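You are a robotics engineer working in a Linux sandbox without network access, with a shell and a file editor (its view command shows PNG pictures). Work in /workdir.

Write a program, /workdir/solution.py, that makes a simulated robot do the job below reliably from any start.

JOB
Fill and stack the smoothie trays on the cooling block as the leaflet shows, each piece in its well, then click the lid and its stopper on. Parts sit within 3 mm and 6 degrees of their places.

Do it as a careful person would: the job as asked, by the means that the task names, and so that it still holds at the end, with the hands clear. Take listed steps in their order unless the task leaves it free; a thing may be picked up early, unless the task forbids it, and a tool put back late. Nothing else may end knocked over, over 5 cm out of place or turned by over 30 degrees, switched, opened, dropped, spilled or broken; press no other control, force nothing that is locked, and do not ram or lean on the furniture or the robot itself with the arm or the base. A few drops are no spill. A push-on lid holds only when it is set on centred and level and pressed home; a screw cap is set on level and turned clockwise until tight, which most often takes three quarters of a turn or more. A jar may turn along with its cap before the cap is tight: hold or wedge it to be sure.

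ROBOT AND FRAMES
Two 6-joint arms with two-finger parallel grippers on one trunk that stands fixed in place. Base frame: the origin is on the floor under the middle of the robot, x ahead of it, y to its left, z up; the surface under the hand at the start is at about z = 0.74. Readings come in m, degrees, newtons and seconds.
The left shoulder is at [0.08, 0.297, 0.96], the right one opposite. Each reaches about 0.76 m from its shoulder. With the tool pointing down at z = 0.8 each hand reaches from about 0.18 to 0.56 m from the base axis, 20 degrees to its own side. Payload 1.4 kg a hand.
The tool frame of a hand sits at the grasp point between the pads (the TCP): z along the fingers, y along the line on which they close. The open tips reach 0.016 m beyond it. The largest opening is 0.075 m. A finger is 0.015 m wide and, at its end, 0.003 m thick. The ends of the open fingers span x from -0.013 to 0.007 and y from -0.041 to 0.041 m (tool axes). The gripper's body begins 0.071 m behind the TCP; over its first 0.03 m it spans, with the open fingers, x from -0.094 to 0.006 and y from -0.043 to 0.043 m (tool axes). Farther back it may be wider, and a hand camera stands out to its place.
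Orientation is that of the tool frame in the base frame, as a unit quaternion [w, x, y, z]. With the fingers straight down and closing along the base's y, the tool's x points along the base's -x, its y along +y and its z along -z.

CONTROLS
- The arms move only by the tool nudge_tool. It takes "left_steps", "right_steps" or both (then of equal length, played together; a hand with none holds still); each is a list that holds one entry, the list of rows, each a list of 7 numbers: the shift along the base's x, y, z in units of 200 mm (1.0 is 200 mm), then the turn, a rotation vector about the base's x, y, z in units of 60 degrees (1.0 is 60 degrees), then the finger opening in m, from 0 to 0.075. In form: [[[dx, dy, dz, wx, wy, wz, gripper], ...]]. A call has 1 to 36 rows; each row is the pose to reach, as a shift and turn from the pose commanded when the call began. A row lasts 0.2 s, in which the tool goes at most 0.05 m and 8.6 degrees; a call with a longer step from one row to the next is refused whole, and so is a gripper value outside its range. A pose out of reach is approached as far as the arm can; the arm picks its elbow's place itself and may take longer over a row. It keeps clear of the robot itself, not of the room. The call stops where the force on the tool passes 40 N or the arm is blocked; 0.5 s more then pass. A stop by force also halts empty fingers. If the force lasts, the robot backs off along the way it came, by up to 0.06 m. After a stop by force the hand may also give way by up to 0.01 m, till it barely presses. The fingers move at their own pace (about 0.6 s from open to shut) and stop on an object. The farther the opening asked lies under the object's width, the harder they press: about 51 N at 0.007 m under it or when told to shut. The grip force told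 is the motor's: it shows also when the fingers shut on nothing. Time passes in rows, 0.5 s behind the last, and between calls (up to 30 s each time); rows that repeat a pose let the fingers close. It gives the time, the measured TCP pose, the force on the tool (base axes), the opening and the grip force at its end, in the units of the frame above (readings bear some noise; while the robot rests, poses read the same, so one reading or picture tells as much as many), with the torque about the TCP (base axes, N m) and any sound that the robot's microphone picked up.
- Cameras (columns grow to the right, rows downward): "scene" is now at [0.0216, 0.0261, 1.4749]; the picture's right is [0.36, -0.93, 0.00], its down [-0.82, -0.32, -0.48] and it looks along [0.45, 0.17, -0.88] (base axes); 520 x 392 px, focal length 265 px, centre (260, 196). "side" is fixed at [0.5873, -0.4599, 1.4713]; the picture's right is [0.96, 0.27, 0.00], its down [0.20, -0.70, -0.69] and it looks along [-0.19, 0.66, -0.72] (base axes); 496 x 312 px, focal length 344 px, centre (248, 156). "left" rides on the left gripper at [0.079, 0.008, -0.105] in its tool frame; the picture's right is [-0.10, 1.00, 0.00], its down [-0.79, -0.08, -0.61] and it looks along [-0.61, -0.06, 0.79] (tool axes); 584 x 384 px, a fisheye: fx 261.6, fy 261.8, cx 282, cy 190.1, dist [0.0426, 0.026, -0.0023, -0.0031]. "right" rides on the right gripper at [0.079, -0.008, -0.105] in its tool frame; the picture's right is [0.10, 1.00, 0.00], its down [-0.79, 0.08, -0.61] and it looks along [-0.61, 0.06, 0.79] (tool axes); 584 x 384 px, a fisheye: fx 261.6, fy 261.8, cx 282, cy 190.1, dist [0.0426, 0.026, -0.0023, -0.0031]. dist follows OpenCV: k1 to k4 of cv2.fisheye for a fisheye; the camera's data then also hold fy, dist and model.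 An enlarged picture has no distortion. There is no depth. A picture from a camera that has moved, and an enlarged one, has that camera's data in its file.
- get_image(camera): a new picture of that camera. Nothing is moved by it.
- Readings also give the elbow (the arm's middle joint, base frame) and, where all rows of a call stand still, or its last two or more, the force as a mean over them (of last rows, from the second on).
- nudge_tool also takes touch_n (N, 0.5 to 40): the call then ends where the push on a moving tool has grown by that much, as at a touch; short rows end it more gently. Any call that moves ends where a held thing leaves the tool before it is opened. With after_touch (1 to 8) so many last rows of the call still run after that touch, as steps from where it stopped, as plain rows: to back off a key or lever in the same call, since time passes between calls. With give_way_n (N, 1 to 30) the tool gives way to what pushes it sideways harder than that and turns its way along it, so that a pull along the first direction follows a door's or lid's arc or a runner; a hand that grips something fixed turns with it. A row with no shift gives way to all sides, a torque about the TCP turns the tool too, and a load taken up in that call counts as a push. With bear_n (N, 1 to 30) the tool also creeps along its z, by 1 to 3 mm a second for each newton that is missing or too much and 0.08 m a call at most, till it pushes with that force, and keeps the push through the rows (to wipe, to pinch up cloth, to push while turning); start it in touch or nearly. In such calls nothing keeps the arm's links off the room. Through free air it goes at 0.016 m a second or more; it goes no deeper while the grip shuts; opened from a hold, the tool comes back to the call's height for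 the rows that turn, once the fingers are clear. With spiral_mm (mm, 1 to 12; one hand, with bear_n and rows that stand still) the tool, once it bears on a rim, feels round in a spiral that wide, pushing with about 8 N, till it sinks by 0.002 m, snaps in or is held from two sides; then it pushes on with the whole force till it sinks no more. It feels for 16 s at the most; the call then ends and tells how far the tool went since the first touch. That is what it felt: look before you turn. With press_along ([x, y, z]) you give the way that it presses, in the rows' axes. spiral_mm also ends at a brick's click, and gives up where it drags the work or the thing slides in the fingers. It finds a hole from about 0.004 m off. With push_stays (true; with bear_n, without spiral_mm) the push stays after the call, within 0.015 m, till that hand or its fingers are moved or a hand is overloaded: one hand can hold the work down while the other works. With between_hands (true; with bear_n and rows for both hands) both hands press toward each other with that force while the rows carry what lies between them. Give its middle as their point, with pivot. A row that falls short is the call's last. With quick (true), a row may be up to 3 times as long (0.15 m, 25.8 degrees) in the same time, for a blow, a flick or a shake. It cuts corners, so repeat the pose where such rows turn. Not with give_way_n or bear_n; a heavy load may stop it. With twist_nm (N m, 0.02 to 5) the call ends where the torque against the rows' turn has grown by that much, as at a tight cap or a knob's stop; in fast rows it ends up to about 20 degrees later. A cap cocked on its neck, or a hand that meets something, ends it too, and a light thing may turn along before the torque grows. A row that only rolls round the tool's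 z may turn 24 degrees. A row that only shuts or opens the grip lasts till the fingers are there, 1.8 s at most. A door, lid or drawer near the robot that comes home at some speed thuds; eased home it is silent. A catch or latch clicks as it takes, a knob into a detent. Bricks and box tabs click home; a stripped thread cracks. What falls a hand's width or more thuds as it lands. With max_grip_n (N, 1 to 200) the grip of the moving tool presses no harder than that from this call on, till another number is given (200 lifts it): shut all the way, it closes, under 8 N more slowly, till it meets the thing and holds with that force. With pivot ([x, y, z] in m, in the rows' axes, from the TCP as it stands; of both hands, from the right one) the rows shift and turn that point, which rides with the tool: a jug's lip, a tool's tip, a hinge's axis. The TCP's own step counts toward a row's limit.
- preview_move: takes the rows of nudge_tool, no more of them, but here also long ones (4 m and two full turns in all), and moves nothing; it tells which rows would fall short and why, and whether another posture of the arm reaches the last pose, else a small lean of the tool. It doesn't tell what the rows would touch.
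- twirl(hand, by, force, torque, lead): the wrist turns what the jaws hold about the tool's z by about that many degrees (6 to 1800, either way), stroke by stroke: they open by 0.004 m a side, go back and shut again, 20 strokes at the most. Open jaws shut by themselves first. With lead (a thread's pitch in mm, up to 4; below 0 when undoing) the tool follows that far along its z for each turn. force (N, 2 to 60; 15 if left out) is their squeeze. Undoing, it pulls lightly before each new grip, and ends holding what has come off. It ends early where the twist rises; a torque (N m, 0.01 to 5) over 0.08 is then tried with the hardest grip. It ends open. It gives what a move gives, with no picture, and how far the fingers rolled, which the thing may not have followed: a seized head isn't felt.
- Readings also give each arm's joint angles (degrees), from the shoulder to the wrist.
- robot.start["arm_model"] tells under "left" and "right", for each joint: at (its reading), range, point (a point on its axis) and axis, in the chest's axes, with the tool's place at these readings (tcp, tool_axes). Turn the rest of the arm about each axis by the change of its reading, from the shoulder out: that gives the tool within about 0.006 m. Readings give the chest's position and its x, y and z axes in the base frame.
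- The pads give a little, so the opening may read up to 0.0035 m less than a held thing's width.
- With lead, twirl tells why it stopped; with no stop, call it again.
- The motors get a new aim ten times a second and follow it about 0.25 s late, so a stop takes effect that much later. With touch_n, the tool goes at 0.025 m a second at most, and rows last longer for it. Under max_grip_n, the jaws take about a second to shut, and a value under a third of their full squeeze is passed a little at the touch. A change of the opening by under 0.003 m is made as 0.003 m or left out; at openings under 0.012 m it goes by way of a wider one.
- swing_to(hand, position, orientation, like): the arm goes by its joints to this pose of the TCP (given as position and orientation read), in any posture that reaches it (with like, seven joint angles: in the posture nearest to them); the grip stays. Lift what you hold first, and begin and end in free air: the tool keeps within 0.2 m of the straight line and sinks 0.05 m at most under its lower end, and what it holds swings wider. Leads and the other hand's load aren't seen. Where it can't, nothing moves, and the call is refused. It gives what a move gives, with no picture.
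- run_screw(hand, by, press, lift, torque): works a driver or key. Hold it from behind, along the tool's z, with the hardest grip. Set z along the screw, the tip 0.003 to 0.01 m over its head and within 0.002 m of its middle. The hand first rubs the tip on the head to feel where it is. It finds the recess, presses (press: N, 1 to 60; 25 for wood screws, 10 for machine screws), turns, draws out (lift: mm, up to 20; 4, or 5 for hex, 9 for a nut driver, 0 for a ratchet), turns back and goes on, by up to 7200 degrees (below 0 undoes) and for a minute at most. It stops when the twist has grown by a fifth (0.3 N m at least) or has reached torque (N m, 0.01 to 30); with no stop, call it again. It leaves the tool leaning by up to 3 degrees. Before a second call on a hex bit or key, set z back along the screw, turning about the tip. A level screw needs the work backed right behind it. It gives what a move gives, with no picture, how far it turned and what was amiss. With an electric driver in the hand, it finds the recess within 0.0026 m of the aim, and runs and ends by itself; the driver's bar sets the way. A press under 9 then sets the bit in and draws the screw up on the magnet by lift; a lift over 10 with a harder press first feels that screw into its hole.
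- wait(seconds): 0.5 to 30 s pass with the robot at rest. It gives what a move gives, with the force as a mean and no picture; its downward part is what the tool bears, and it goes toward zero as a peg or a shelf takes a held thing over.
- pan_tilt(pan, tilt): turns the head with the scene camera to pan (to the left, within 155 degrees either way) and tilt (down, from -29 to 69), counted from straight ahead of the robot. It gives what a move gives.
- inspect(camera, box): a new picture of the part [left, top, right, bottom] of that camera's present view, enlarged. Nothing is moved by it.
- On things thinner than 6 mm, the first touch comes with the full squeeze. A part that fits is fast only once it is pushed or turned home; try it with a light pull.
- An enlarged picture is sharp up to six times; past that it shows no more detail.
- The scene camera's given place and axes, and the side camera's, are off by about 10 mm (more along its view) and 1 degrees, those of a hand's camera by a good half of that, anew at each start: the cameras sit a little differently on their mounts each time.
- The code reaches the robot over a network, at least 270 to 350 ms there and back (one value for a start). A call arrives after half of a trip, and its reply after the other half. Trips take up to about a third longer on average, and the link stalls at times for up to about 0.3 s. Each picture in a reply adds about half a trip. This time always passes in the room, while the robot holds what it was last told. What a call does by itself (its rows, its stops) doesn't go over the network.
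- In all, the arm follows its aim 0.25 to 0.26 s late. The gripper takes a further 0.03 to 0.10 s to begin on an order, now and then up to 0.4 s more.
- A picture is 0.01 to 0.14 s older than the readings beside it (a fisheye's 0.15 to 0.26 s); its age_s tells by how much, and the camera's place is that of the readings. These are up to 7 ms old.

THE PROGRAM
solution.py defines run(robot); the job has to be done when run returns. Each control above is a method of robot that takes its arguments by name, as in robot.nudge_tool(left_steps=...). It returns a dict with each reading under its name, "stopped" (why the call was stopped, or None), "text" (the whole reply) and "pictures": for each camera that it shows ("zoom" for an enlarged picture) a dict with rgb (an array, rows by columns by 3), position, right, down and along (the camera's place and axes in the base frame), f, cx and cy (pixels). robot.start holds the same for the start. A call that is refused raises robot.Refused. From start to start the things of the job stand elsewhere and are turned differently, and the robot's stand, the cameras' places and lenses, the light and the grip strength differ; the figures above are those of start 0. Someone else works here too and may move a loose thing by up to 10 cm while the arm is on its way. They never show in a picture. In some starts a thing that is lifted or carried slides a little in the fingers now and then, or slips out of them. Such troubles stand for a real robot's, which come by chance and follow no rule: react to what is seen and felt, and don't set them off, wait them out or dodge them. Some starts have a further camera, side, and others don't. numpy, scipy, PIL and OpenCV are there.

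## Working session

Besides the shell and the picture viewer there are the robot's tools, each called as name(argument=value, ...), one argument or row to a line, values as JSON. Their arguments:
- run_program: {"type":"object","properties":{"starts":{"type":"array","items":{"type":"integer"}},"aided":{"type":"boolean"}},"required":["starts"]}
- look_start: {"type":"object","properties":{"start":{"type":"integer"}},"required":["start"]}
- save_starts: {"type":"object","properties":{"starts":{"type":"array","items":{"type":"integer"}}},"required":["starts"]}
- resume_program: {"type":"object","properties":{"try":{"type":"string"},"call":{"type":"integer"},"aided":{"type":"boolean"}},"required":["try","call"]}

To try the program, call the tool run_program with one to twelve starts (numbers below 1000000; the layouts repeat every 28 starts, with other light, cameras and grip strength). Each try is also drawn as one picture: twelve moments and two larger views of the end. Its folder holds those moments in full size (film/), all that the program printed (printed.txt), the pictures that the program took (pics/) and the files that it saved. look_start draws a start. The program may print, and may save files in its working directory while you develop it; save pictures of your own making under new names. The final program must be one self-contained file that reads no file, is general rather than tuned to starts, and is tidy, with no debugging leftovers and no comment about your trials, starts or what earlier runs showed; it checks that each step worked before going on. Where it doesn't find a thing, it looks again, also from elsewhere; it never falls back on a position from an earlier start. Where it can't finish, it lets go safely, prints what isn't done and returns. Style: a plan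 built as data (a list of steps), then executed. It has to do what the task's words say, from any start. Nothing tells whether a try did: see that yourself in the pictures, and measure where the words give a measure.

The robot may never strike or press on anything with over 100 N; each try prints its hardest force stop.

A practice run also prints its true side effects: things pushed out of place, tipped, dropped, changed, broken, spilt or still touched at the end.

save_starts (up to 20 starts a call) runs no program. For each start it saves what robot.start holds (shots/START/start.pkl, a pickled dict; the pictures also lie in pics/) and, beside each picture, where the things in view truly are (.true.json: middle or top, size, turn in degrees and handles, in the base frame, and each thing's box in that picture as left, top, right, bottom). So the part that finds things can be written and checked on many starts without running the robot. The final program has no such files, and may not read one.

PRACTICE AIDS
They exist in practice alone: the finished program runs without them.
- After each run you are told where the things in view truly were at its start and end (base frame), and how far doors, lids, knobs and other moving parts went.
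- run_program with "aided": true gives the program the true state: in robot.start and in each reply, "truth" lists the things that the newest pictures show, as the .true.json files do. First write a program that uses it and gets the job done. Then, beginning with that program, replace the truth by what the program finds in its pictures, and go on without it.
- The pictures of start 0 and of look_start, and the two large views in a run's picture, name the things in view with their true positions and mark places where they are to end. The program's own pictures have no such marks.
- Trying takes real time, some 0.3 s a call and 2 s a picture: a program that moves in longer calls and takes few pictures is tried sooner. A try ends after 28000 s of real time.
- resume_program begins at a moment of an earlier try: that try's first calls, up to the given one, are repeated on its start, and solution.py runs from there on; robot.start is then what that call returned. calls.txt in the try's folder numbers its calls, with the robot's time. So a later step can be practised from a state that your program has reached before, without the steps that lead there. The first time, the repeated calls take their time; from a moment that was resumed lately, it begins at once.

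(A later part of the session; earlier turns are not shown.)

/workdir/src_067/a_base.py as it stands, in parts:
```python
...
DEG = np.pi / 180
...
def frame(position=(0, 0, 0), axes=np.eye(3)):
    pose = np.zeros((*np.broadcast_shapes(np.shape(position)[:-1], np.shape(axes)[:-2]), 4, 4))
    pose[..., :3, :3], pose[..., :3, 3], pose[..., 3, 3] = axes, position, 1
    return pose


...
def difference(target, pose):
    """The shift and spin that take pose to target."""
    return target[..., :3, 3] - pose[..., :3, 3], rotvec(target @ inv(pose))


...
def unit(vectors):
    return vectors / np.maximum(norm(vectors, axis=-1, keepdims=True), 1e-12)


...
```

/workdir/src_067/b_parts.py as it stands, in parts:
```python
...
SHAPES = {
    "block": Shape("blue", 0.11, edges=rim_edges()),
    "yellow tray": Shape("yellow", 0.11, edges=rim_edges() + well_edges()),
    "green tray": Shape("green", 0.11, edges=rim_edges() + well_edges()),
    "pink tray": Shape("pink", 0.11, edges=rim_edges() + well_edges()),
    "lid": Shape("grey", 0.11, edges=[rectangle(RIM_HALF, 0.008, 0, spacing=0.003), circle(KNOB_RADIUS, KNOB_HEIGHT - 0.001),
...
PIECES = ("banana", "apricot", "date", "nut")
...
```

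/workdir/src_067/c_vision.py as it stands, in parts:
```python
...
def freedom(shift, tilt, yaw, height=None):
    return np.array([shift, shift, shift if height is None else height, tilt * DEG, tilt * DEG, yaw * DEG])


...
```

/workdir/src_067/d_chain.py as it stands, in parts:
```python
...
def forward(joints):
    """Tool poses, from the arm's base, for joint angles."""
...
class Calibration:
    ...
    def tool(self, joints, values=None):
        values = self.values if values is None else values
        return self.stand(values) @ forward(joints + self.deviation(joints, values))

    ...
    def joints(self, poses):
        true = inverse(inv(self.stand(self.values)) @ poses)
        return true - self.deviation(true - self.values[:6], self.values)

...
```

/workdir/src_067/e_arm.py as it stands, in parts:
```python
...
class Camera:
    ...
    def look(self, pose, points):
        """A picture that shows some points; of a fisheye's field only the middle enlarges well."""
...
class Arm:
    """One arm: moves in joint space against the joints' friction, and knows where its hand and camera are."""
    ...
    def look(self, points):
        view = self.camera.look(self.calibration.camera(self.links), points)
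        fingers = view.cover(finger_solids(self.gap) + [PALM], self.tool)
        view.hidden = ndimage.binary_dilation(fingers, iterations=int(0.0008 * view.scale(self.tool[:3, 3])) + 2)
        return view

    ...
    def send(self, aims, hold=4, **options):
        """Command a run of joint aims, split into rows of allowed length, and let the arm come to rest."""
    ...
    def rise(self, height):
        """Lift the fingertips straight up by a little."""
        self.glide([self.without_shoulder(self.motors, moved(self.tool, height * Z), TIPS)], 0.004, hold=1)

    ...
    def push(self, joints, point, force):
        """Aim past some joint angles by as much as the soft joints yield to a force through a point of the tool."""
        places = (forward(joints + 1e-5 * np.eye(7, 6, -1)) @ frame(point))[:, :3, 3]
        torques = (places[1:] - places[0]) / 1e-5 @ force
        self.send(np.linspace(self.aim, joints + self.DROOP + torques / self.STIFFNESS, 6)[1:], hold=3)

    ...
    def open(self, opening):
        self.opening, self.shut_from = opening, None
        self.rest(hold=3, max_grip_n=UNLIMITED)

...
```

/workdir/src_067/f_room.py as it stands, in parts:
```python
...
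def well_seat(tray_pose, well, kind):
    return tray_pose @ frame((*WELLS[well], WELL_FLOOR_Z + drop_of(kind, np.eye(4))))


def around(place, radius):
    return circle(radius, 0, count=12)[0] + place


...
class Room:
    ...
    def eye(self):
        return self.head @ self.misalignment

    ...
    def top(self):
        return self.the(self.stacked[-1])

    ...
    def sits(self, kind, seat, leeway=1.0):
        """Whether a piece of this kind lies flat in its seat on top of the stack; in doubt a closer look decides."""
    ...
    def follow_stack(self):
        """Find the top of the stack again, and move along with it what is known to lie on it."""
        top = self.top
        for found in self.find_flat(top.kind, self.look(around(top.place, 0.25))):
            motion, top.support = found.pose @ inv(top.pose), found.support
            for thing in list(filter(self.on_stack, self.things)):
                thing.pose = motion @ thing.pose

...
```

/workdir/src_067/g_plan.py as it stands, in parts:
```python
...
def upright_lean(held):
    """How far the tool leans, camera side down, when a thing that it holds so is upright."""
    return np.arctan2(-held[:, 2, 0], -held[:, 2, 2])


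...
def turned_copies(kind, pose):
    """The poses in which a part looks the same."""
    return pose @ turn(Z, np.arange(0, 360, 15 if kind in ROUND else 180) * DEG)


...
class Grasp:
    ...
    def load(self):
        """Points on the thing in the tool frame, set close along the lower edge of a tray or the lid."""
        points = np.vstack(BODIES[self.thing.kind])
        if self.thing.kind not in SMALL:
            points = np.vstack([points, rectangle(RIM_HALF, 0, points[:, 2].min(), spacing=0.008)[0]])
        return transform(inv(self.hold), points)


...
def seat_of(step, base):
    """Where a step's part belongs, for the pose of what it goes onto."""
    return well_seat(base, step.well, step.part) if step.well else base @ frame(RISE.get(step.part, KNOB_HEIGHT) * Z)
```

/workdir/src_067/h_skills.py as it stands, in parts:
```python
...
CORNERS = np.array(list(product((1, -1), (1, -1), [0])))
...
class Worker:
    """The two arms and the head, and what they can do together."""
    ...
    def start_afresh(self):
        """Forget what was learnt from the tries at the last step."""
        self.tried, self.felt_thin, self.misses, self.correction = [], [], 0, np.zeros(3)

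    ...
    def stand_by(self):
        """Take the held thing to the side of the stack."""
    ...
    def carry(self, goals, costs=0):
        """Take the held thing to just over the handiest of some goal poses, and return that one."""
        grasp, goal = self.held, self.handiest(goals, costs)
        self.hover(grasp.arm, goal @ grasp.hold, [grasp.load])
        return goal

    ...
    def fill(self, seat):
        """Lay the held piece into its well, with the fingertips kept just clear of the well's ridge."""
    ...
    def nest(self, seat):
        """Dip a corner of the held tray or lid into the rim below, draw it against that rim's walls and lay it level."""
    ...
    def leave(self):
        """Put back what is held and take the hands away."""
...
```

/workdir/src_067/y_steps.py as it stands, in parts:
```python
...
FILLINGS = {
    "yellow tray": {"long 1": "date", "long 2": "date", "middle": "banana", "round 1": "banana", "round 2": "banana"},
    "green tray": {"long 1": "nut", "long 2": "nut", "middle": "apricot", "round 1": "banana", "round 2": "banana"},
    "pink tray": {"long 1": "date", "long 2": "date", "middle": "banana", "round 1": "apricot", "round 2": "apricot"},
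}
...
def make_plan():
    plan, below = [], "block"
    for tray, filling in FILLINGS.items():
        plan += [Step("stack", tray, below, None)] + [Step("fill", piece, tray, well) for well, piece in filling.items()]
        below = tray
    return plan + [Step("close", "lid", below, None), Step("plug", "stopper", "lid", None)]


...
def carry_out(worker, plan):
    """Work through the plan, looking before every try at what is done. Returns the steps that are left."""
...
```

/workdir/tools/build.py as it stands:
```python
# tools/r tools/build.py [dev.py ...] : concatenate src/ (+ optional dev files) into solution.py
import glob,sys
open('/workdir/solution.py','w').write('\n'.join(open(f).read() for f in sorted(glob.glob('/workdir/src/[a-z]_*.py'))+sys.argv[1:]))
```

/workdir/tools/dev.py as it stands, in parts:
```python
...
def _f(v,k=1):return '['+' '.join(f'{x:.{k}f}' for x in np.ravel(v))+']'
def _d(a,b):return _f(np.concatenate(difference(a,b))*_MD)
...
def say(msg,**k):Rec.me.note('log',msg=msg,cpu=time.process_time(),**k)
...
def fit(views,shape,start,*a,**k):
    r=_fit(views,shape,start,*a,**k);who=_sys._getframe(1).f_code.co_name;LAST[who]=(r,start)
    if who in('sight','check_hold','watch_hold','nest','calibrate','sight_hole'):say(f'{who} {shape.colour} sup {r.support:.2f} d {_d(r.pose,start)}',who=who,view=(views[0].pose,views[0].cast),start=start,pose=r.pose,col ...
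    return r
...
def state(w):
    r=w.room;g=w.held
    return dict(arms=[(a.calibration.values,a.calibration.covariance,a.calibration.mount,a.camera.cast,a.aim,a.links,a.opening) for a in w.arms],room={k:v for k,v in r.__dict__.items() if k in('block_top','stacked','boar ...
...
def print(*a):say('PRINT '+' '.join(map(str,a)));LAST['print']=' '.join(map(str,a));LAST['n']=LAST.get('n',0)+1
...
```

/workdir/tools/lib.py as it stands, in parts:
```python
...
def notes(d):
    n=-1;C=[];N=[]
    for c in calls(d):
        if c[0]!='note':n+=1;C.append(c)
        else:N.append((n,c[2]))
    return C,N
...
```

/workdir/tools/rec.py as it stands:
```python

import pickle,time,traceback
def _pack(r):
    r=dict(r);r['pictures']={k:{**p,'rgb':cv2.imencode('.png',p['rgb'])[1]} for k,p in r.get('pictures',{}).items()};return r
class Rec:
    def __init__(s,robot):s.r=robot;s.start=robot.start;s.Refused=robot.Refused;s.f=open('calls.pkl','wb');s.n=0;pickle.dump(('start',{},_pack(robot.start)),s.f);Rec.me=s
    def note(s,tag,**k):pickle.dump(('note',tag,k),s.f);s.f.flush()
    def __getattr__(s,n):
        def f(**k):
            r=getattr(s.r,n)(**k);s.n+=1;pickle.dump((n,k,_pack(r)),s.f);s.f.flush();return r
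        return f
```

```bash
cd /workdir
cat tools/t29.py; cat src/c_vision.py | sed -n '/^def freedom/,/^def from_above/p' | head -130
```

```text
from t19 import *
# aim error versus release error of every fill
def off(C,n,kind,seat):
    T=C[n][2].get('truth') or [];tr=[t for t in T if 'tray' in t['name'] and norm(np.subtract(t['centre'],seat[:3,3])[:2])<.09 and abs(t['centre'][2]-seat[2,3])<.012]
    ps=[p for p in T if kind in p['name'] and norm(np.subtract(p['centre'],seat[:3,3])[:2])<.022 and -.008<p['centre'][2]-seat[2,3]<.02]
    if not tr or not ps:return None
    t,p=tr[0],ps[0];P=level(t['centre'],t['yaw']*DEG);l=transform(inv(P),p['centre']);o=min((s*(s*l[:2]-w) for w in WELLS.values() for s in(1,)),key=norm)
    return np.r_[P[:2,:2]@o*1e3,(l[2]+(.001 if kind=='banana' else .003))*1e3,min(p['tilt'],180-p['tilt'])]
R=[]
for d in sorted(sum((glob.glob(f'runs/{p}*') for p in sys.argv[1:]),[])):
    C,N=notes(d[5:]);L=[(n,k) for n,k in N if 'state' in k]
    for (n,k),(m,k2) in zip(L,L[1:]):
        st=k['state']
        if k['msg'].startswith('lowered') and k2['msg'].startswith('survey') and st['held'] and st['held'][1] in PIECES and k['goal'][2,3]>.775:
            kind=st['held'][1];a,b,c=(off(C,i,kind,k['goal']) for i in (n,n+1,m))
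            if a is None or b is None or c is None:continue
            T=k['goal']@st['held'][4];u=unit(T[:2,0]);U=np.array([u,[-u[1],u[0]]]);o=np.array(k['msg'].split('[')[1][:-1].split(),float)
            R.append([int(d[14:]),n,PIECES.index(kind),upright_lean(st['held'][4][None])[0]/DEG,*U@o[:2],o[2],*U@(a[:2]-o[:2]),a[2]-o[2],a[3],*U@(b[:2]-a[:2]),*U@(c[:2]-b[:2]),norm(c[:2])])
R=np.array(R);np.set_printoptions(precision=1,suppress=True,linewidth=200)
print('start n kind lean | miss u v h | aim err u v z | tilt | release u v | after u v | final');print(R[R[:,-1]>2.4])
np.set_printoptions(precision=2)
for i,k in enumerate(PIECES):r=R[R[:,2]==i,3:];print(k[:3],len(r),r.mean(0),'\n      ',r.std(0))
print('corr aim u~z',np.corrcoef(R[:,7],R[:,9])[0,1],np.polyfit(R[:,3],R[:,7],1))
def freedom(shift, tilt, yaw, height=None):
    return np.array([shift, shift, shift if height is None else height, tilt * DEG, tilt * DEG, yaw * DEG])


def blobs(mask, opening=3):
    """The pixels of each patch of a mask, largest first."""
    disc = cv2.getStructuringElement(cv2.MORPH_ELLIPSE, (opening, opening))
    labels, _ = ndimage.label(cv2.morphologyEx(mask.astype(np.uint8), cv2.MORPH_OPEN, disc))
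    found = [np.argwhere(labels[window] == index + 1)[:, ::-1] + [window[1].start, window[0].start]
             for index, window in enumerate(ndimage.find_objects(labels))]
    return sorted(found, key=len, reverse=True)


def match_box(view, pixels, top_z, depth):
    """The level pose of a tray-sized box that best covers these pixels, and their overlap."""
    patch = np.zeros(view.hidden.shape, bool)
    patch[pixels[:, 1], pixels[:, 0]] = True
    patch = ndimage.binary_fill_holes(patch)

    def overlap(guess):
        covered = view.cover([box((*-RIM_HALF, -depth), (*RIM_HALF, 0))], level((*guess[:2], top_z), guess[2]))
        return (covered & patch).sum() / (covered | patch).sum()

    middle = view.on_plane(pixels.mean(0), top_z - depth / 2)
    best = max((np.r_[middle[:2], yaw] for yaw in np.arange(0, 180, 10) * DEG), key=overlap)
    for step in (0.008, 0.008, 0.004, 0.004, 0.002, 0.002):
        for axis in (X, Y, 10 * Z):
            best = max((best, best + step * axis, best - step * axis), key=overlap)
    return level((*best[:2], top_z), best[2]), overlap(best)


def from_above(view, centre, half, z, cell):
```

```bash
cd /workdir; tools/r tools/t29.py 057 058 065 066; sed -n 1,235p src/c_vision.py
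```

```text
start n kind lean | miss u v h | aim err u v z | tilt | release u v | after u v | final
[[  475.    493.      1.     27.6    -0.5    -0.1     5.3    -1.7     0.1    -1.3     5.     -1.4     0.4     0.      0.      3.6]
 [  475.    820.      0.     31.     -0.      0.9     2.5    -2.4     1.7     0.5    13.     -0.8    -1.1     0.      0.      3.6]
 [  476.    412.      3.      9.6    -0.9     0.1     2.8    -0.9    -1.     -0.8     6.     -0.9     1.1     0.      0.      2.7]
 [  476.    721.      2.      0.4    -0.1     0.6     2.3    -1.3     1.5    -0.3     1.      0.      0.      0.      0.      2.6]
 [  480.    910.      1.     25.5     0.     -0.4     3.     -1.7     0.1    -1.      3.     -0.3    -1.4     0.      0.      2.7]
 [  480.    949.      1.      6.      0.6    -1.6     2.6     0.6    -0.7     1.4     7.     -1.9    -0.5     0.      0.      2.9]
 [  482.    478.      3.     -5.9    -2.9     0.9    10.6     2.3     0.5     6.4     3.      0.      0.      5.7    -2.7     5.3]
 [  482.    503.      3.     -7.4    -1.7     1.     10.2     5.     -0.3     5.8     1.     -1.      0.1     1.8    -1.3     4.2]
 [  482.    584.      3.     -6.1     4.3    -0.4    11.5     1.5    -0.7     5.5     3.      0.      0.     -9.9     1.9     4.2]
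 [  482.    609.      3.     -8.5     1.8     0.1    11.3     3.     -0.4     4.7     2.      0.      0.     -7.8     2.2     3.5]
 [  482.    664.      3.    -11.8     5.2    -0.6    13.      0.6    -0.7     3.      3.      0.      0.     -9.4     5.3     5.4]
 [  482.    728.      3.      9.6     1.5    -3.1    13.2     1.8    -0.9     2.8     7.      0.      0.     -7.9     8.2     6.2]
 [  482.    753.      3.     12.7     2.6    -1.9    13.7     4.1     0.3     3.3     7.      0.      0.    -11.2     5.9     6.2]
 [  482.    778.      3.     15.3     6.6    -5.4    13.1     3.5     0.1     2.9     9.      0.      0.    -15.8     8.8     6.6]
 [  484.    770.      1.      4.4    -0.6     0.2     2.6     2.     -0.4     1.4     7.      1.     -0.2     0.      0.      2.4]
 [  484.    834.      1.     19.7    -0.2     0.6     5.9     0.7    -0.9    -0.9    11.     -2.9     0.6     0.      0.      2.4]
 [  482.    775.      1.    -12.7    -1.5    -0.2     3.2    -0.5    -0.8    -1.2    15.     -1.9     0.7     0.      0.      3.9]
 [  541.   1003.      1.     21.4    -0.      0.5     2.5    -2.     -0.6    -0.5     3.     -1.2     0.8     0.      0.      3.2]
 [  541.   1071.      1.     37.5     0.2     0.1     2.4    -2.1     0.9    -0.4     8.     -1.      0.1     0.      0.      3.1]
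 [  544.    795.      1.     11.4    -0.4    -0.6     4.9     0.     -1.4     0.1    11.     -2.      0.9     0.      0.      2.6]
 [  545.    322.      0.     23.1     0.1    -0.5     2.7     2.     -0.7     1.3     1.      0.      0.      0.      0.      2.4]
 [  545.    566.      0.     30.3     0.4     0.2     3.2     2.8    -0.4     0.8     0.      0.      0.      0.      0.      3.2]
 [  545.    758.      2.     30.4     0.1     0.6     3.3     1.9    -0.5     0.7     3.      0.2     3.      0.      0.      3.9]
 [  545.    888.      0.     35.7     0.3     0.4     2.9     5.7    -0.      2.1     3.     -1.     -0.2     0.      0.      5.1]
 [  546.    392.      3.     22.6     0.3     0.      3.3     1.     -0.4     0.7     3.      0.2    -3.2     0.      0.      3.8]
 [  546.    581.      0.     23.6    -0.7     0.5     3.4    -1.6     0.4    -0.4     2.      0.      0.      0.      0.      2.5]
 [  550.    420.      3.      8.1    -0.7    -0.5     2.7    -1.2    -0.9     0.3     1.      0.      0.      0.      0.      2.4]
 [14009.    514.      3.      1.2    -0.3    -0.7     4.     -1.     -1.2    -2.      1.      0.      0.      0.1    -1.      3.2]
 [14009.    321.      3.     25.9     0.2     0.1     3.3     1.5     0.6     0.7     5.      1.      0.1     0.      0.      2.8]
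 [  403.    290.      3.     22.2     0.5    -0.2     2.7     2.4     0.2     0.3     1.      0.      0.      0.      0.      2.9]]
ban 157 [14.23  0.11  0.03  2.74  0.35 -0.04  0.44  1.71 -0.25  0.02  0.01  0.03  1.  ] 
       [11.33  0.37  0.4   0.59  0.92  0.52  0.58  1.31  0.46  0.37  0.09  0.25  0.74]
apr 51 [13.54  0.05  0.05  3.14  0.14 -0.1  -0.    5.14 -0.62  0.18 -0.04  0.04  1.55] 
       [12.89  0.41  0.45  0.99  1.07  0.62  0.75  2.82  0.87  0.67  0.24  0.18  0.91]
dat 56 [11.55 -0.01  0.05  3.13  0.27  0.14  0.05  1.39  0.16 -0.11 -0.02  0.07  1.18] 
       [11.98  0.41  0.44  0.77  0.8   0.54  0.61  0.88  0.38  0.68  0.15  0.25  0.66]
nut 71 [ 9.5   0.19 -0.08  4.42  0.63 -0.16  0.97  2.   -0.02 -0.04 -0.78  0.4   1.71] 
       [11.43  1.33  0.92  3.16  1.17  0.6   1.6   1.92  0.39  0.78  3.1   1.77  1.49]
corr aim u~z 0.5104512589073882 [0.   0.34]

# ---------------------------------------------------------------- seeing

Fit = namedtuple("Fit", "pose support covariance")


def chroma(rgb):
    logs = np.log(rgb + 8)
    return logs[..., :2] - logs[..., 1:]


def colour_distance(tone, colour):
    start, end, width = COLOURS[colour]
    streak = np.subtract(end, start)
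    offset = tone - start
    share = np.clip(offset @ streak / (streak @ streak), 0, 1)
    return norm(offset - share[..., None] * streak, axis=-1) / width


def closeness(distance, tolerance=1.3):
    return 1 / (1 + (distance / tolerance) ** 4)


class View:
    """An enlarged (distortion-free) picture, its camera's pose and the table's colour in that camera."""

    def __init__(self, picture, pose, cast):
        self.rgb = cv2.GaussianBlur(picture["rgb"].astype(np.float32), (0, 0), 0.7)
        self.focal = picture["f"]
        self.centre = np.array([picture["cx"], picture["cy"]]) - 0.5
        self.pose = pose
        self.cast = cast
        self.hidden = np.zeros(self.rgb.shape[:2], bool)

    def project(self, points):
        local = transform(inv(self.pose), points)
        return local[..., :2] / np.maximum(local[..., 2:], 0.005) * self.focal + self.centre

    def rays(self, pixels):
        flat = (np.asarray(pixels, float) - self.centre) / self.focal
        return np.concatenate([flat, np.ones_like(flat[..., :1])], -1) @ self.pose[:3, :3].T

    def on_plane(self, pixels, z):
        rays = self.rays(pixels)
        return self.pose[:3, 3] + rays * (z - self.pose[2, 3]) / rays[..., 2:]

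    def scale(self, point):
        """Pixels per metre at a point."""
        return self.focal / max(transform(inv(self.pose), point)[2], 0.03)

    def shows(self, pixels):
        height, width = self.hidden.shape
        columns, rows = np.round(pixels).astype(int).T
        inside = (columns > 2) & (rows > 2) & (columns < width - 3) & (rows < height - 3)
        return inside & ~self.hidden[rows.clip(0, height - 1), columns.clip(0, width - 1)]

    def sample(self, pixels):
        return cv2.remap(self.rgb, pixels.astype(np.float32), None, cv2.INTER_LINEAR, borderMode=cv2.BORDER_REPLICATE)

    def likeness(self, rgb, colour):
        return closeness(colour_distance(chroma(rgb) - self.cast, colour))

    def unlikeness(self, rgb, colour):
        """The distance from a colour, counting less in deep shadow."""
        if colour == "dark":
            return np.zeros(rgb.shape[:-1])
        return colour_distance(chroma(rgb) - self.cast, colour) / np.hypot(1, 45 / (rgb.mean(-1) + 8))

    def mask(self, colour, blur=0.8):
        return (self.likeness(cv2.GaussianBlur(self.rgb, (0, 0), blur), colour) > 0.5) & ~self.hidden

    def cover(self, solids, pose=np.eye(4)):
        """The pixels that convex solids at this pose take up."""
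        covered = np.zeros(self.hidden.shape, np.uint8)
        for solid in solids:
            pixels = np.round(self.project(transform(pose, solid)).clip(-3e4, 3e4)).astype(np.int32)
            cv2.fillConvexPoly(covered, cv2.convexHull(pixels), 1)
        return covered > 0


def outline_samples(view, solids, pose, spacing):
    """Points along the joint outline of convex solids, with their outward normals in the picture."""
    hulls = []
    for solid in solids:
        corners = transform(pose, solid)
        pixels = view.project(corners)
        order = cv2.convexHull(pixels.astype(np.float32), returnPoints=False)[:, 0]
        sides = np.roll(pixels[order], -1, 0) - pixels[order]
        hulls.append((corners[order], pixels[order], unit(sides[:, ::-1] * [1, -1]), norm(sides, axis=1)))
    points, normals = [], []
    for hull in hulls:
        corners, _, outward, lengths = hull
        ends = np.cumsum(lengths)
        marks = np.arange(0, ends[-1], max(spacing * view.scale(pose[:3, 3]), 1.5))
        side = np.searchsorted(ends, marks, "right")
        share = ((ends[side] - marks) / lengths[side])[:, None]
        spots = corners[side] * share + np.roll(corners, -1, 0)[side] * (1 - share)
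        free = np.ones(len(spots), bool)
        for other in hulls:
            if other is not hull:
                free &= ((view.project(spots)[:, None] - other[1]) * other[2]).sum(-1).max(1) > 1
        points.append(spots[free])
        normals.append(outward[side][free])
    return np.vstack(points), np.vstack(normals)


def edge_samples(view, edges, pose):
    """Points along level edges that no wall hides, with their outward normals in the picture."""
    local, outward = (np.vstack(part) for part in zip(*edges))
    eye = inv(pose)[:3] @ view.pose[:, 3]
    at_rim = local + (eye - local) * (local[:, 2:] / (local[:, 2:] - eye[2]))
    seen = (local[:, 2] >= 0) | (np.abs(at_rim[:, :2]) < RIM_HALF - 2 * WALL).all(1)
    local, outward = local[seen], outward[seen]
    pixels = view.project(transform(pose, local))
    along = unit(view.project(transform(pose, local + 1e-4 * np.cross(outward, Z))) - pixels)
    return transform(pose, local), along[:, ::-1] * [1, -1]


def samples(view, shape, pose):
    if not shape.solids:
        return edge_samples(view, shape.edges, pose)
    found = [outline_samples(view, shape.solids, pose, 0.0012)]
    facing = unit(view.pose[:3, 3] - pose[:3, 3]) @ pose[:3, 2]
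    if shape.edges and abs(facing) > 0.35:
        found.append(edge_samples(view, shape.edges, pose @ turn(X, np.pi * (facing < 0))))
    return [np.vstack(part) for part in zip(*found)]


def edge_candidates(view, shape, pixels, normals, reach, flank, keep=5):
    """For each sample the likeliest offsets of the shape's edge along its normal, and their weights."""
    steps = np.linspace(-reach, reach, int(np.clip(4 * reach, 17, 101)))
    spots = pixels[:, None] + normals[:, None] * steps[:, None]
    along = normals[:, None, ::-1] * [1, -1]

    def colour_at(step):
        return sum(view.sample(spots + step * normals[:, None] + side * flank * along) for side in (-0.8, 0, 0.8)) / 3

    before, behind = colour_at(-0.8), colour_at(0.8)
    slope = norm(before - behind, axis=-1)
    rise, fall = slope - np.roll(slope, 1, 1), slope - np.roll(slope, -1, 1)
    peaks = (rise >= 0) & (fall > 0)
    peaks[:, [0, -1]] = False
    inner, outer = colour_at(-flank)[peaks], colour_at(flank)[peaks]
    inner_off, outer_off = view.unlikeness(inner, shape.colour), view.unlikeness(outer, shape.colour)
    contrast = 1 - 0.92 * closeness(outer_off)
    if shape.edges:
        contrast = np.maximum(contrast, (before - behind).sum(-1)[peaks] > 0)
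    elif shape.colour == "dark":
        beyond = np.minimum(outer, colour_at(3 * flank)[peaks])
        contrast = np.tanh(((beyond - inner).mean(-1).clip(0) / (0.25 * view.rgb[::8, ::8].mean())) ** 2)
    weights = np.zeros(slope.shape)
    weights[peaks] = (np.tanh((slope[peaks] / (0.05 * inner.mean(-1) + 2)) ** 2)
                      * closeness(inner_off, np.hypot(1.3, 0.4 * outer_off)) * contrast)
    offsets = steps + peaks * (steps[1] - steps[0]) * 0.5 * (rise - fall) / (np.abs(rise + fall) + 1e-6)
    best = np.argsort(-weights, axis=1)[:, :keep]
    return np.take_along_axis(offsets, best, 1), np.take_along_axis(weights, best, 1)


def edge_terms(view, shape, pose, reach):
    """What one view offers to a fit: how each edge sample moves with the pose, and its candidates."""
    points, normals = samples(view, shape, pose)
    pixels = view.project(points)
    shown = view.shows(pixels)
    if shown.sum() < 8:
        return None
    points, normals, pixels = points[shown], normals[shown], pixels[shown]
    scale = view.scale(pose[:3, 3])
    by_shift = np.stack([((view.project(points + 1e-5 * axis) - pixels) * normals).sum(1) for axis in (X, Y, Z)], 1) * 1e5
    jacobian = np.hstack([by_shift, np.cross(points - pose[:3, 3], by_shift)])
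    noise = max(0.5, scale * shape.roughness)
    reach = max(reach * scale, 4 * noise)
    flank = 3.5 if shape.solids else np.clip(0.0008 * scale, 1.5, 3.5)
    offsets, weights = edge_candidates(view, shape, pixels, normals, reach, flank)
    return jacobian, normals, offsets, weights, reach, noise


def best_change(terms, stiffness, gone, guesses):
    """From several guesses, climb to the change of pose that brings most samples onto a candidate edge."""
    changes = guesses
    for width in np.geomspace(0.35, 0.08, 8):
        system, pull, support = np.diag(stiffness)[None], -stiffness * gone, 0
        for jacobian, offsets, weights, reach, noise in terms:
            sigma = max(width * reach, noise)
            near = weights * np.exp(-0.5 * np.minimum(((offsets - (changes @ jacobian.T)[..., None]) / sigma) ** 2, 60))
            total = near.sum(-1) + 1e-9
            trust = total / (total + 0.3) / (2 * sigma) ** 2
            system = system + jacobian.T @ (jacobian * trust[..., None])
            pull = pull + (trust * (near * offsets).sum(-1) / total) @ jacobian
            support = support + near.max(-1).mean(-1) / len(terms)
        changes = np.linalg.solve(system, pull[..., None])[..., 0]
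    best = np.argmax(support - 0.005 * (gone + changes) ** 2 @ stiffness)
    return changes[best], float(support[best]), system[best]


def fit(views, shape, start, spread, reach, slack=0.0015):
    """Fit a shape's pose to the edges in some views.

    spread: how far the pose may lie from start (three shifts, three spins); reach: how far edges are sought;
    slack: how far the views after the first may be displaced. support is the share of edges that were found.
    """
    pose, count = start, 4 + 2 * len(views)
    spread = np.r_[spread, [slack] * (count - 6)]
    lever = np.r_[1, 1, 1, [shape.radius] * 3, [1] * (count - 6)]
    step, support, system = np.zeros(count), 0.0, None
    scatter = np.random.default_rng(0).normal(size=(24, count)) * (np.arange(24) > 0)[:, None]
    for reach in [reach * 0.4 ** k for k in range(6) if k < 2 or reach * 0.4 ** k > 0.0007] + [0]:
        terms = []
        for index, view in enumerate(views):
            centre, shift = view.centre, np.zeros((2, count))
            if index:
                shift[:, 4 + 2 * index:6 + 2 * index] = view.scale(pose[:3, 3]) * np.eye(2)
            view.centre = centre + shift @ step
            term = edge_terms(view, shape, pose, reach)
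            view.centre = centre
            if term:
                terms.append((np.pad(term[0], ((0, 0), (0, count - 6))) + term[1] @ shift, *term[2:]))
        if not terms:
            return Fit(pose, 0.0, np.diag(spread[:6] ** 2))
        guesses = scatter[:24 if reach > 0.0025 else 1] * np.minimum(spread, 0.4 * reach / lever)
        gone = np.r_[np.concatenate(difference(pose, start)), step[6:]]
        change, support, system = best_change(terms, spread ** -2, gone, guesses)
        pose, step = moved(pose, change[:3], change[3:6]), step + change
    return Fit(pose, support, inv(system)[:6, :6])


def support_of(found):
    return found.support


def freedom(shift, tilt, yaw, height=None):
    return np.array([shift, shift, shift if height is None else height, tilt * DEG, tilt * DEG, yaw * DEG])


def blobs(mask, opening=3):
    """The pixels of each patch of a mask, largest first."""
```

```bash
cd /workdir; cat > tools/t63.py <<'E'
from t19 import *
import pickle,os
R=[]
for d in sorted(sum((glob.glob(f'runs/{p}_*') for p in sys.argv[1:]),[])):
    if d.endswith('057_start482'):continue
    C,N=notes(d[5:]);L=[(n,k) for n,k in N if 'state' in k];S=[(n,k) for n,k in N if k.get('who')=='sits']
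    for (n,k),(m,k2) in zip(L,L[1:]):
        st=k['state']
        if k['msg'].startswith('lowered') and k2['msg'].startswith('survey') and st['held'] and st['held'][1] in PIECES and k['goal'][2,3]>.775:
            kind=st['held'][1];s=[q for i,q in S if m<=i<=m+6 and q['kind']==kind and norm(q['seat'][:3,3]-k['goal'][:3,3])<.02]
            if not s or s[0]['sup']<.3:continue
            e=difference(s[0]['pose'],s[0]['seat'])[0]*1e3
            T=k['goal']@st['held'][4];u=unit(T[:2,0]);U=np.array([u,[-u[1],u[0]]]);o=np.array(k['msg'].split('[')[1][:-1].split(),float)
            sg=[(i,q) for i,q in N if q.get('who')=='sight' and i<=n][-3:];ch=[(i,q) for i,q in N if q.get('who')=='check_hold' and i<=n][-1]
            first=not any(r['d']==d and norm(r['seat']-s[0]['seat'][:3,3])<.01 for r in R)
            R.append(dict(d=d,n=n,kind=kind,side=st['held'][0],lean=upright_lean(st['held'][4][None])[0]/DEG,e=U@e[:2],miss=U@o[:2],h=o[2],o=o,U=U,sight=[(q['pose'],q['start'],q['view'][0],q['sup']) for _,q in sg],hold=st['held'][4],ch=ch[1],goal=k['goal'],seat=s[0]['seat'][:3,3],first=first,sightn=sg[-1][0]))
pickle.dump(R,open('/tmp/fill.pkl','wb'))
E
tools/r tools/t63.py 057 058 065 066; tools/r <<'E'
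from t19 import *
import pickle
R=[r for r in pickle.load(open('/tmp/fill.pkl','rb')) if r['first']];print(len(R))
np.set_printoptions(precision=2,suppress=True,linewidth=200)
E_=np.array([r['e']-r['miss'] for r in R]);key=np.array([r['d']+r['side'] for r in R]);kind=np.array([r['kind'] for r in R])
print('e',np.array([r['e'] for r in R]).std(0),'miss',np.array([r['miss'] for r in R]).std(0),'rest',E_.std(0))
for k in PIECES:print(k,(kind==k).sum(),E_[kind==k].mean(0),E_[kind==k].std(0))
F=E_-np.array([E_[kind==k].mean(0) for k in kind])
loo=np.array([F[(key==key[i])&(np.arange(len(R))!=i)].sum(0)/((key==key[i]).sum()+1) for i in range(len(R))])
print('after kind',F.std(0),'after run mean',(F-loo).std(0))
feat={'lean':[r['lean'] for r in R],'h':[r['h'] for r in R],'z':[r['seat'][2] for r in R],
 'sight dz':[(r['sight'][-1][0][2,3]-r['sight'][-1][1][2,3])*1e3 for r in R],
 'sight du':[(r['U']@(r['sight'][-1][0][:2,3]-r['sight'][-1][1][:2,3]))[0]*1e3 for r in R],
 'sight tilt u':[(r['U']@(r['sight'][-1][0][:2,2]))[0]/DEG for r in R],'sight tilt v':[(r['U']@(r['sight'][-1][0][:2,2]))[1]/DEG for r in R],
 'sup':[r['sight'][-1][3] for r in R],'holdz':[inv(r['hold'])[2,3]*1e3 for r in R],'holdx':[inv(r['hold'])[0,3]*1e3 for r in R],
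 'wellu':[(r['U']@(r['goal'][:2,3]-r['sight'][-1][0][:2,3]))[0]*1e3 for r in R],'wellv':[(r['U']@(r['goal'][:2,3]-r['sight'][-1][0][:2,3]))[1]*1e3 for r in R]}
for k,v in feat.items():print(k,np.round(np.std(v),2),[round(np.corrcoef(v,F[:,j])[0,1],2) for j in(0,1)],[round(np.corrcoef(v,(F-loo)[:,j])[0,1],2) for j in(0,1)])
E
```

```text
396
e [0.98 0.72] miss [0.4  0.41] rest [0.92 0.62]
banana 154 [0.18 0.06] [0.79 0.43]
apricot 77 [-0.45  0.07] [1.25 0.75]
date 109 [ 0.34 -0.03] [0.7  0.67]
nut 56 [ 0.36 -0.25] [0.75 0.68]
after kind [0.88 0.61] after run mean [0.84 0.62]
lean 11.69 [np.float64(-0.02), np.float64(0.03)] [np.float64(0.04), np.float64(0.02)]
h 0.78 [np.float64(-0.09), np.float64(0.01)] [np.float64(-0.11), np.float64(-0.01)]
z 0.02 [np.float64(-0.03), np.float64(0.03)] [np.float64(-0.03), np.float64(0.02)]
sight dz 0.48 [np.float64(0.06), np.float64(0.0)] [np.float64(0.0), np.float64(-0.02)]
sight du 0.56 [np.float64(-0.02), np.float64(0.04)] [np.float64(0.05), np.float64(0.05)]
sight tilt u 0.24 [np.float64(-0.01), np.float64(-0.14)] [np.float64(-0.01), np.float64(-0.16)]
sight tilt v 0.26 [np.float64(-0.02), np.float64(-0.02)] [np.float64(0.01), np.float64(-0.07)]
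sup 0.1 [np.float64(0.02), np.float64(-0.06)] [np.float64(-0.01), np.float64(-0.05)]
holdz 1.04 [np.float64(0.0), np.float64(-0.06)] [np.float64(0.07), np.float64(-0.04)]
holdx 1.45 [np.float64(-0.07), np.float64(0.04)] [np.float64(0.02), np.float64(0.03)]
wellu 39.67 [np.float64(-0.07), np.float64(0.09)] [np.float64(-0.1), np.float64(0.06)]
wellv 31.78 [np.float64(0.04), np.float64(0.05)] [np.float64(0.05), np.float64(0.04)]
```

```bash
cd /workdir; tools/r <<'E'
from t19 import *
import pickle
R=pickle.load(open('/tmp/fill.pkl','rb'));np.set_printoptions(precision=2,suppress=True,linewidth=200)
for f in (True,False):
    e=np.array([norm(r['e']) for r in R if r['first']==f]);print(f,len(e),np.percentile(e,[50,75,90]),[(e>t).mean().round(2) for t in (1.4,1.6,1.8,2.1)])
print([(r['kind'][:3],round(norm(r['e']),1)) for r in R if not r['first']])
for r in R:
    if r['kind']=='apricot' and norm(r['e'])>2:print(r['d'],r['n'],r['e'],r['o'],round(r['lean']),r['ch']['msg'])
E
cat > tools/x23.py <<'E'

# practice harness: nest the lid again and again, and measure how far the pieces under it slide
_V={'rows':5}
def _push(self,joints,point,force):
    places=(forward(joints+1e-5*np.eye(7,6,-1))@frame(point))[:,:3,3];b=self.tool
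    torques=(places[1:]-places[0])/1e-5@force
    self.send(np.linspace(self.aim,joints+self.DROOP+torques/self.STIFFNESS,_V['rows']+1)[1:],hold=3)
    say(f'push {_f(force)} moved {_d(self.tool@frame(point),b@frame(point))}')
Arm.push=_push
def _measure(w):
    w.stand_by();room=w.room;room.follow_stack();v=room.look(around(room.top.place-.01*Z,.115))
    pose=fit([v],SHAPES['pink tray'],room.top.pose,freedom(.003,.01,2,.00002),.004).pose;room.top.pose=pose;out=[]
    for well,kind in FILLINGS['pink tray'].items():
        s=well_seat(pose,well,kind);f=fit([v],SHAPES[kind],s,freedom(.004,.3,10,.00005),.005);out.append((f.pose-s)[:2,3]*1e3 if f.support>.3 else [np.nan]*2)
    return pose,np.array(out)
def experiment(robot):
    global CORNERS
    w=Worker(robot);plan=make_plan();plan=[s for s in plan if s.action=='stack' or s.onto=='pink tray' and s.action=='fill']
    carry_out(w,plan);step=make_plan()[-2];w.start_afresh()
    class Got(Exception):pass
    def close(seat):raise Got
    w.close=close
    try:carry_out(w,plan+[step])
    except Got:pass
    else:return print('no lid')
    say('LID HELD',state=state(w));C0=CORNERS.copy();arm=w.held.arm;p0,q0=_measure(w);corner=C0[np.argsort(-C0@w.held.hold[:3,3])[0]]
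    for i,(rows,press) in enumerate([(5,0),(25,0),(25,0),(5,0),(12,0),(12,0),(25,14),(5,14),(5,14),(25,14)]):
        _V['rows']=rows;CORNERS=np.array([corner*(-1)**i]*2)
        seat=w.carry(turned_copies('lid',seat_of(step,w.room.top.pose)));target,o=w.nest(seat)
        J=arm.calibration.joints(target)
        for F in (8,14)[:press]:arm.push(J,w.held.point,-F*Z)
        arm.push(J,w.held.point,0*Z)
        if arm.clicked:say('clicked');break
        arm.rise(.015);p,q=_measure(w);U=np.array([unit(o)[:2],np.cross(Z,unit(o))[:2]])
        say(f'TRIAL rows {rows} press {press} sign {(-1)**i} tray {_f(U@(p-p0)[:2,3]*1e3)} pieces {_f((q-q0)@U.T)}',trial=(rows,press,(-1)**i,U@(p-p0)[:2,3]*1e3,(q-q0)@U.T));p0,q0=p,q
    w.leave()
E
tools/r tools/build.py tools/rec.py tools/dev.py tools/x23.py
```

```text
True 396 [0.89 1.4  1.9 ] [np.float64(0.25), np.float64(0.17), np.float64(0.11), np.float64(0.07)]
False 34 [0.9  1.62 2.17] [np.float64(0.32), np.float64(0.26), np.float64(0.21), np.float64(0.18)]
[('apr', np.float64(0.5)), ('ban', np.float64(0.7)), ('apr', np.float64(0.9)), ('nut', np.float64(0.9)), ('apr', np.float64(3.0)), ('apr', np.float64(1.9)), ('apr', np.float64(0.4)), ('apr', np.float64(1.5)), ('dat', np.float64(0.6)), ('apr', np.float64(0.7)), ('apr', np.float64(1.4)), ('apr', np.float64(0.8)), ('dat', np.float64(0.8)), ('dat', np.float64(0.8)), ('ban', np.float64(0.9)), ('ban', np.float64(2.1)), ('ban', np.float64(0.9)), ('dat', np.float64(0.2)), ('ban', np.float64(0.4)), ('nut', np.float64(1.0)), ('ban', np.float64(0.4)), ('nut', np.float64(2.7)), ('nut', np.float64(0.7)), ('apr', np.float64(2.1)), ('apr', np.float64(0.6)), ('nut', np.float64(1.6)), ('apr', np.float64(1.0)), ('dat', np.float64(1.2)), ('apr', np.float64(1.8)), ('apr', np.float64(2.4)), ('apr',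 np.float64(1.0)), ('apr', np.float64(2.2)), ('apr', np.float64(1.1)), ('nut', np.float64(0.5))]
runs/057_start473 803 [2.01 0.57] [-0.4 -0.6  3.2  0.2  0.7 -0. ] 10 check_hold apricot sup 0.47 d [-0.5 -0.2 0.1 -2.6 4.9 -0.5]
runs/057_start475 493 [-3.11  0.54] [ 0.5 -0.1  5.3  0.3  0.6  0. ] 28 check_hold apricot sup 0.64 d [0.1 0.0 -0.1 -0.2 0.3 -0.5]
runs/057_start475 885 [-2.43 -0.36] [-0.5 -0.2  4.4  0.7 -0.4  0.6] 26 check_hold apricot sup 0.81 d [-0.0 -0.0 -0.0 -0.2 0.7 -0.4]
runs/057_start478 937 [-1.46  1.49] [ 0.3 -0.9  3.4 -0.   0.6 -0. ] 16 check_hold apricot sup 0.49 d [0.1 -0.0 -0.1 0.2 0.3 0.5]
runs/057_start480 910 [-2.27 -0.63] [-0.4  0.2  3.   0.2  0.7  0.3] 25 check_hold apricot sup 0.57 d [0.4 0.1 -0.1 0.2 -2.0 -0.3]
runs/057_start480 949 [-0.89 -2.89] [ 1.7  0.2  2.6 -0.3 -1.3  0. ] 6 check_hold apricot sup 0.58 d [-0.3 -0.1 -0.0 -1.1 4.6 -0.4]
runs/057_start480 1022 [-2.41  0.49] [-0.2 -0.6  2.4  0.1 -1.2  0. ] 37 check_hold apricot sup 0.69 d [0.1 -0.1 0.0 -0.5 -0.4 0.5]
runs/057_start484 834 [-1.96  0.47] [ 0.3 -0.6  5.9 -0.2  1.3 -0.2] 20 check_hold apricot sup 0.49 d [-0.4 -0.1 0.0 -1.0 5.4 0.6]
runs/058_start482 775 [-3.04  0.26] [ 0.7 -1.3  3.2  0.2  0.2  0. ] -13 check_hold apricot sup 0.51 d [-1.3 -0.1 0.0 -0.2 0.6 -1.3]
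runs/058_start541 695 [-2.3   1.96] [-0.4 -0.2  2.9 -0.1 -2.3  0.1] 27 check_hold apricot sup 0.67 d [0.3 -0.1 0.0 -0.8 -2.4 -0.1]
runs/058_start541 1003 [-2.21  0.04] [-0.1 -0.5  2.5  0.5  2.6 -0.1] 21 check_hold apricot sup 0.78 d [0.0 0.1 -0.0 -0.4 1.8 -0.7]
runs/058_start541 1071 [-2.89  0.61] [-0.2 -0.1  2.4 -0.1 -0.7  0.4] 37 check_hold apricot sup 0.58 d [0.1 0.1 0.1 0.1 -0.9 -0.7]
runs/058_start544 795 [-1.92 -0.68] [ 0.6 -0.4  4.9  0.4  1.1 -0.2] 11 check_hold apricot sup 0.44 d [-0.4 0.0 0.1 -0.5 4.7 0.1]
runs/058_start546 523 [-0.23  2.21] [ 0.1 -0.5  3.1 -0.   0.7  0.2] 15 check_hold apricot sup 0.58 d [0.0 -0.0 -0.0 -0.4 0.1 -0.2]
runs/058_start546 916 [-1.64  1.26] [-0.1  0.6  5.2  0.2  0.8 -0.2] 35 check_hold apricot sup 0.76 d [0.0 -0.0 -0.1 -0.0 0.3 0.6]
runs/058_start550 524 [-2.45  0.63] [-0.  -0.7  3.6 -0.5 -0.9 -0.3] -6 check_hold apricot sup 0.56 d [-1.3 -0.1 0.1 -1.8 1.5 -0.6]
runs/058_start550 561 [ 1.41 -1.59] [ 0.1 -0.2  1.9  2.6  3.7  1.4] 0 check_hold apricot sup 0.53 d [-0.4 0.2 0.1 2.3 3.5 -0.9]
runs/065_start14009 590 [-3.04 -0.06] [-0.3 -0.1  3.  -0.  -0.4 -0. ] 28 check_hold apricot sup 0.70 d [0.1 -0.1 0.0 -0.2 -0.2 -0.1]
runs/066_start14009 357 [-2.71  1.71] [ 0.2  0.4  3.8  0.  -1.  -0.3] 28 check_hold apricot sup 0.70 d [0.1 -0.1 -0.0 0.0 -0.2 -0.0]
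runs/066_start402 337 [ 2.13 -0.93] [-0.7  0.5  2.5  0.3  0.4  0.2] 2 check_hold apricot sup 0.56 d [-0.8 -0.4 0.2 -2.1 7.0 -0.6]
runs/066_start402 377 [2.32 0.36] [-0.5  0.2  2.3 -0.   0.2 -0.1] 15 check_hold apricot sup 0.69 d [-0.7 -0.0 0.1 -0.9 9.3 1.0]
runs/066_start402 747 [1.66 1.42] [-0.4 -0.5  4.3 -1.2 -1.6 -0.5] -9 check_hold apricot sup 0.62 d [0.6 -0.2 -0.2 -0.9 -5.3 -2.2]
```

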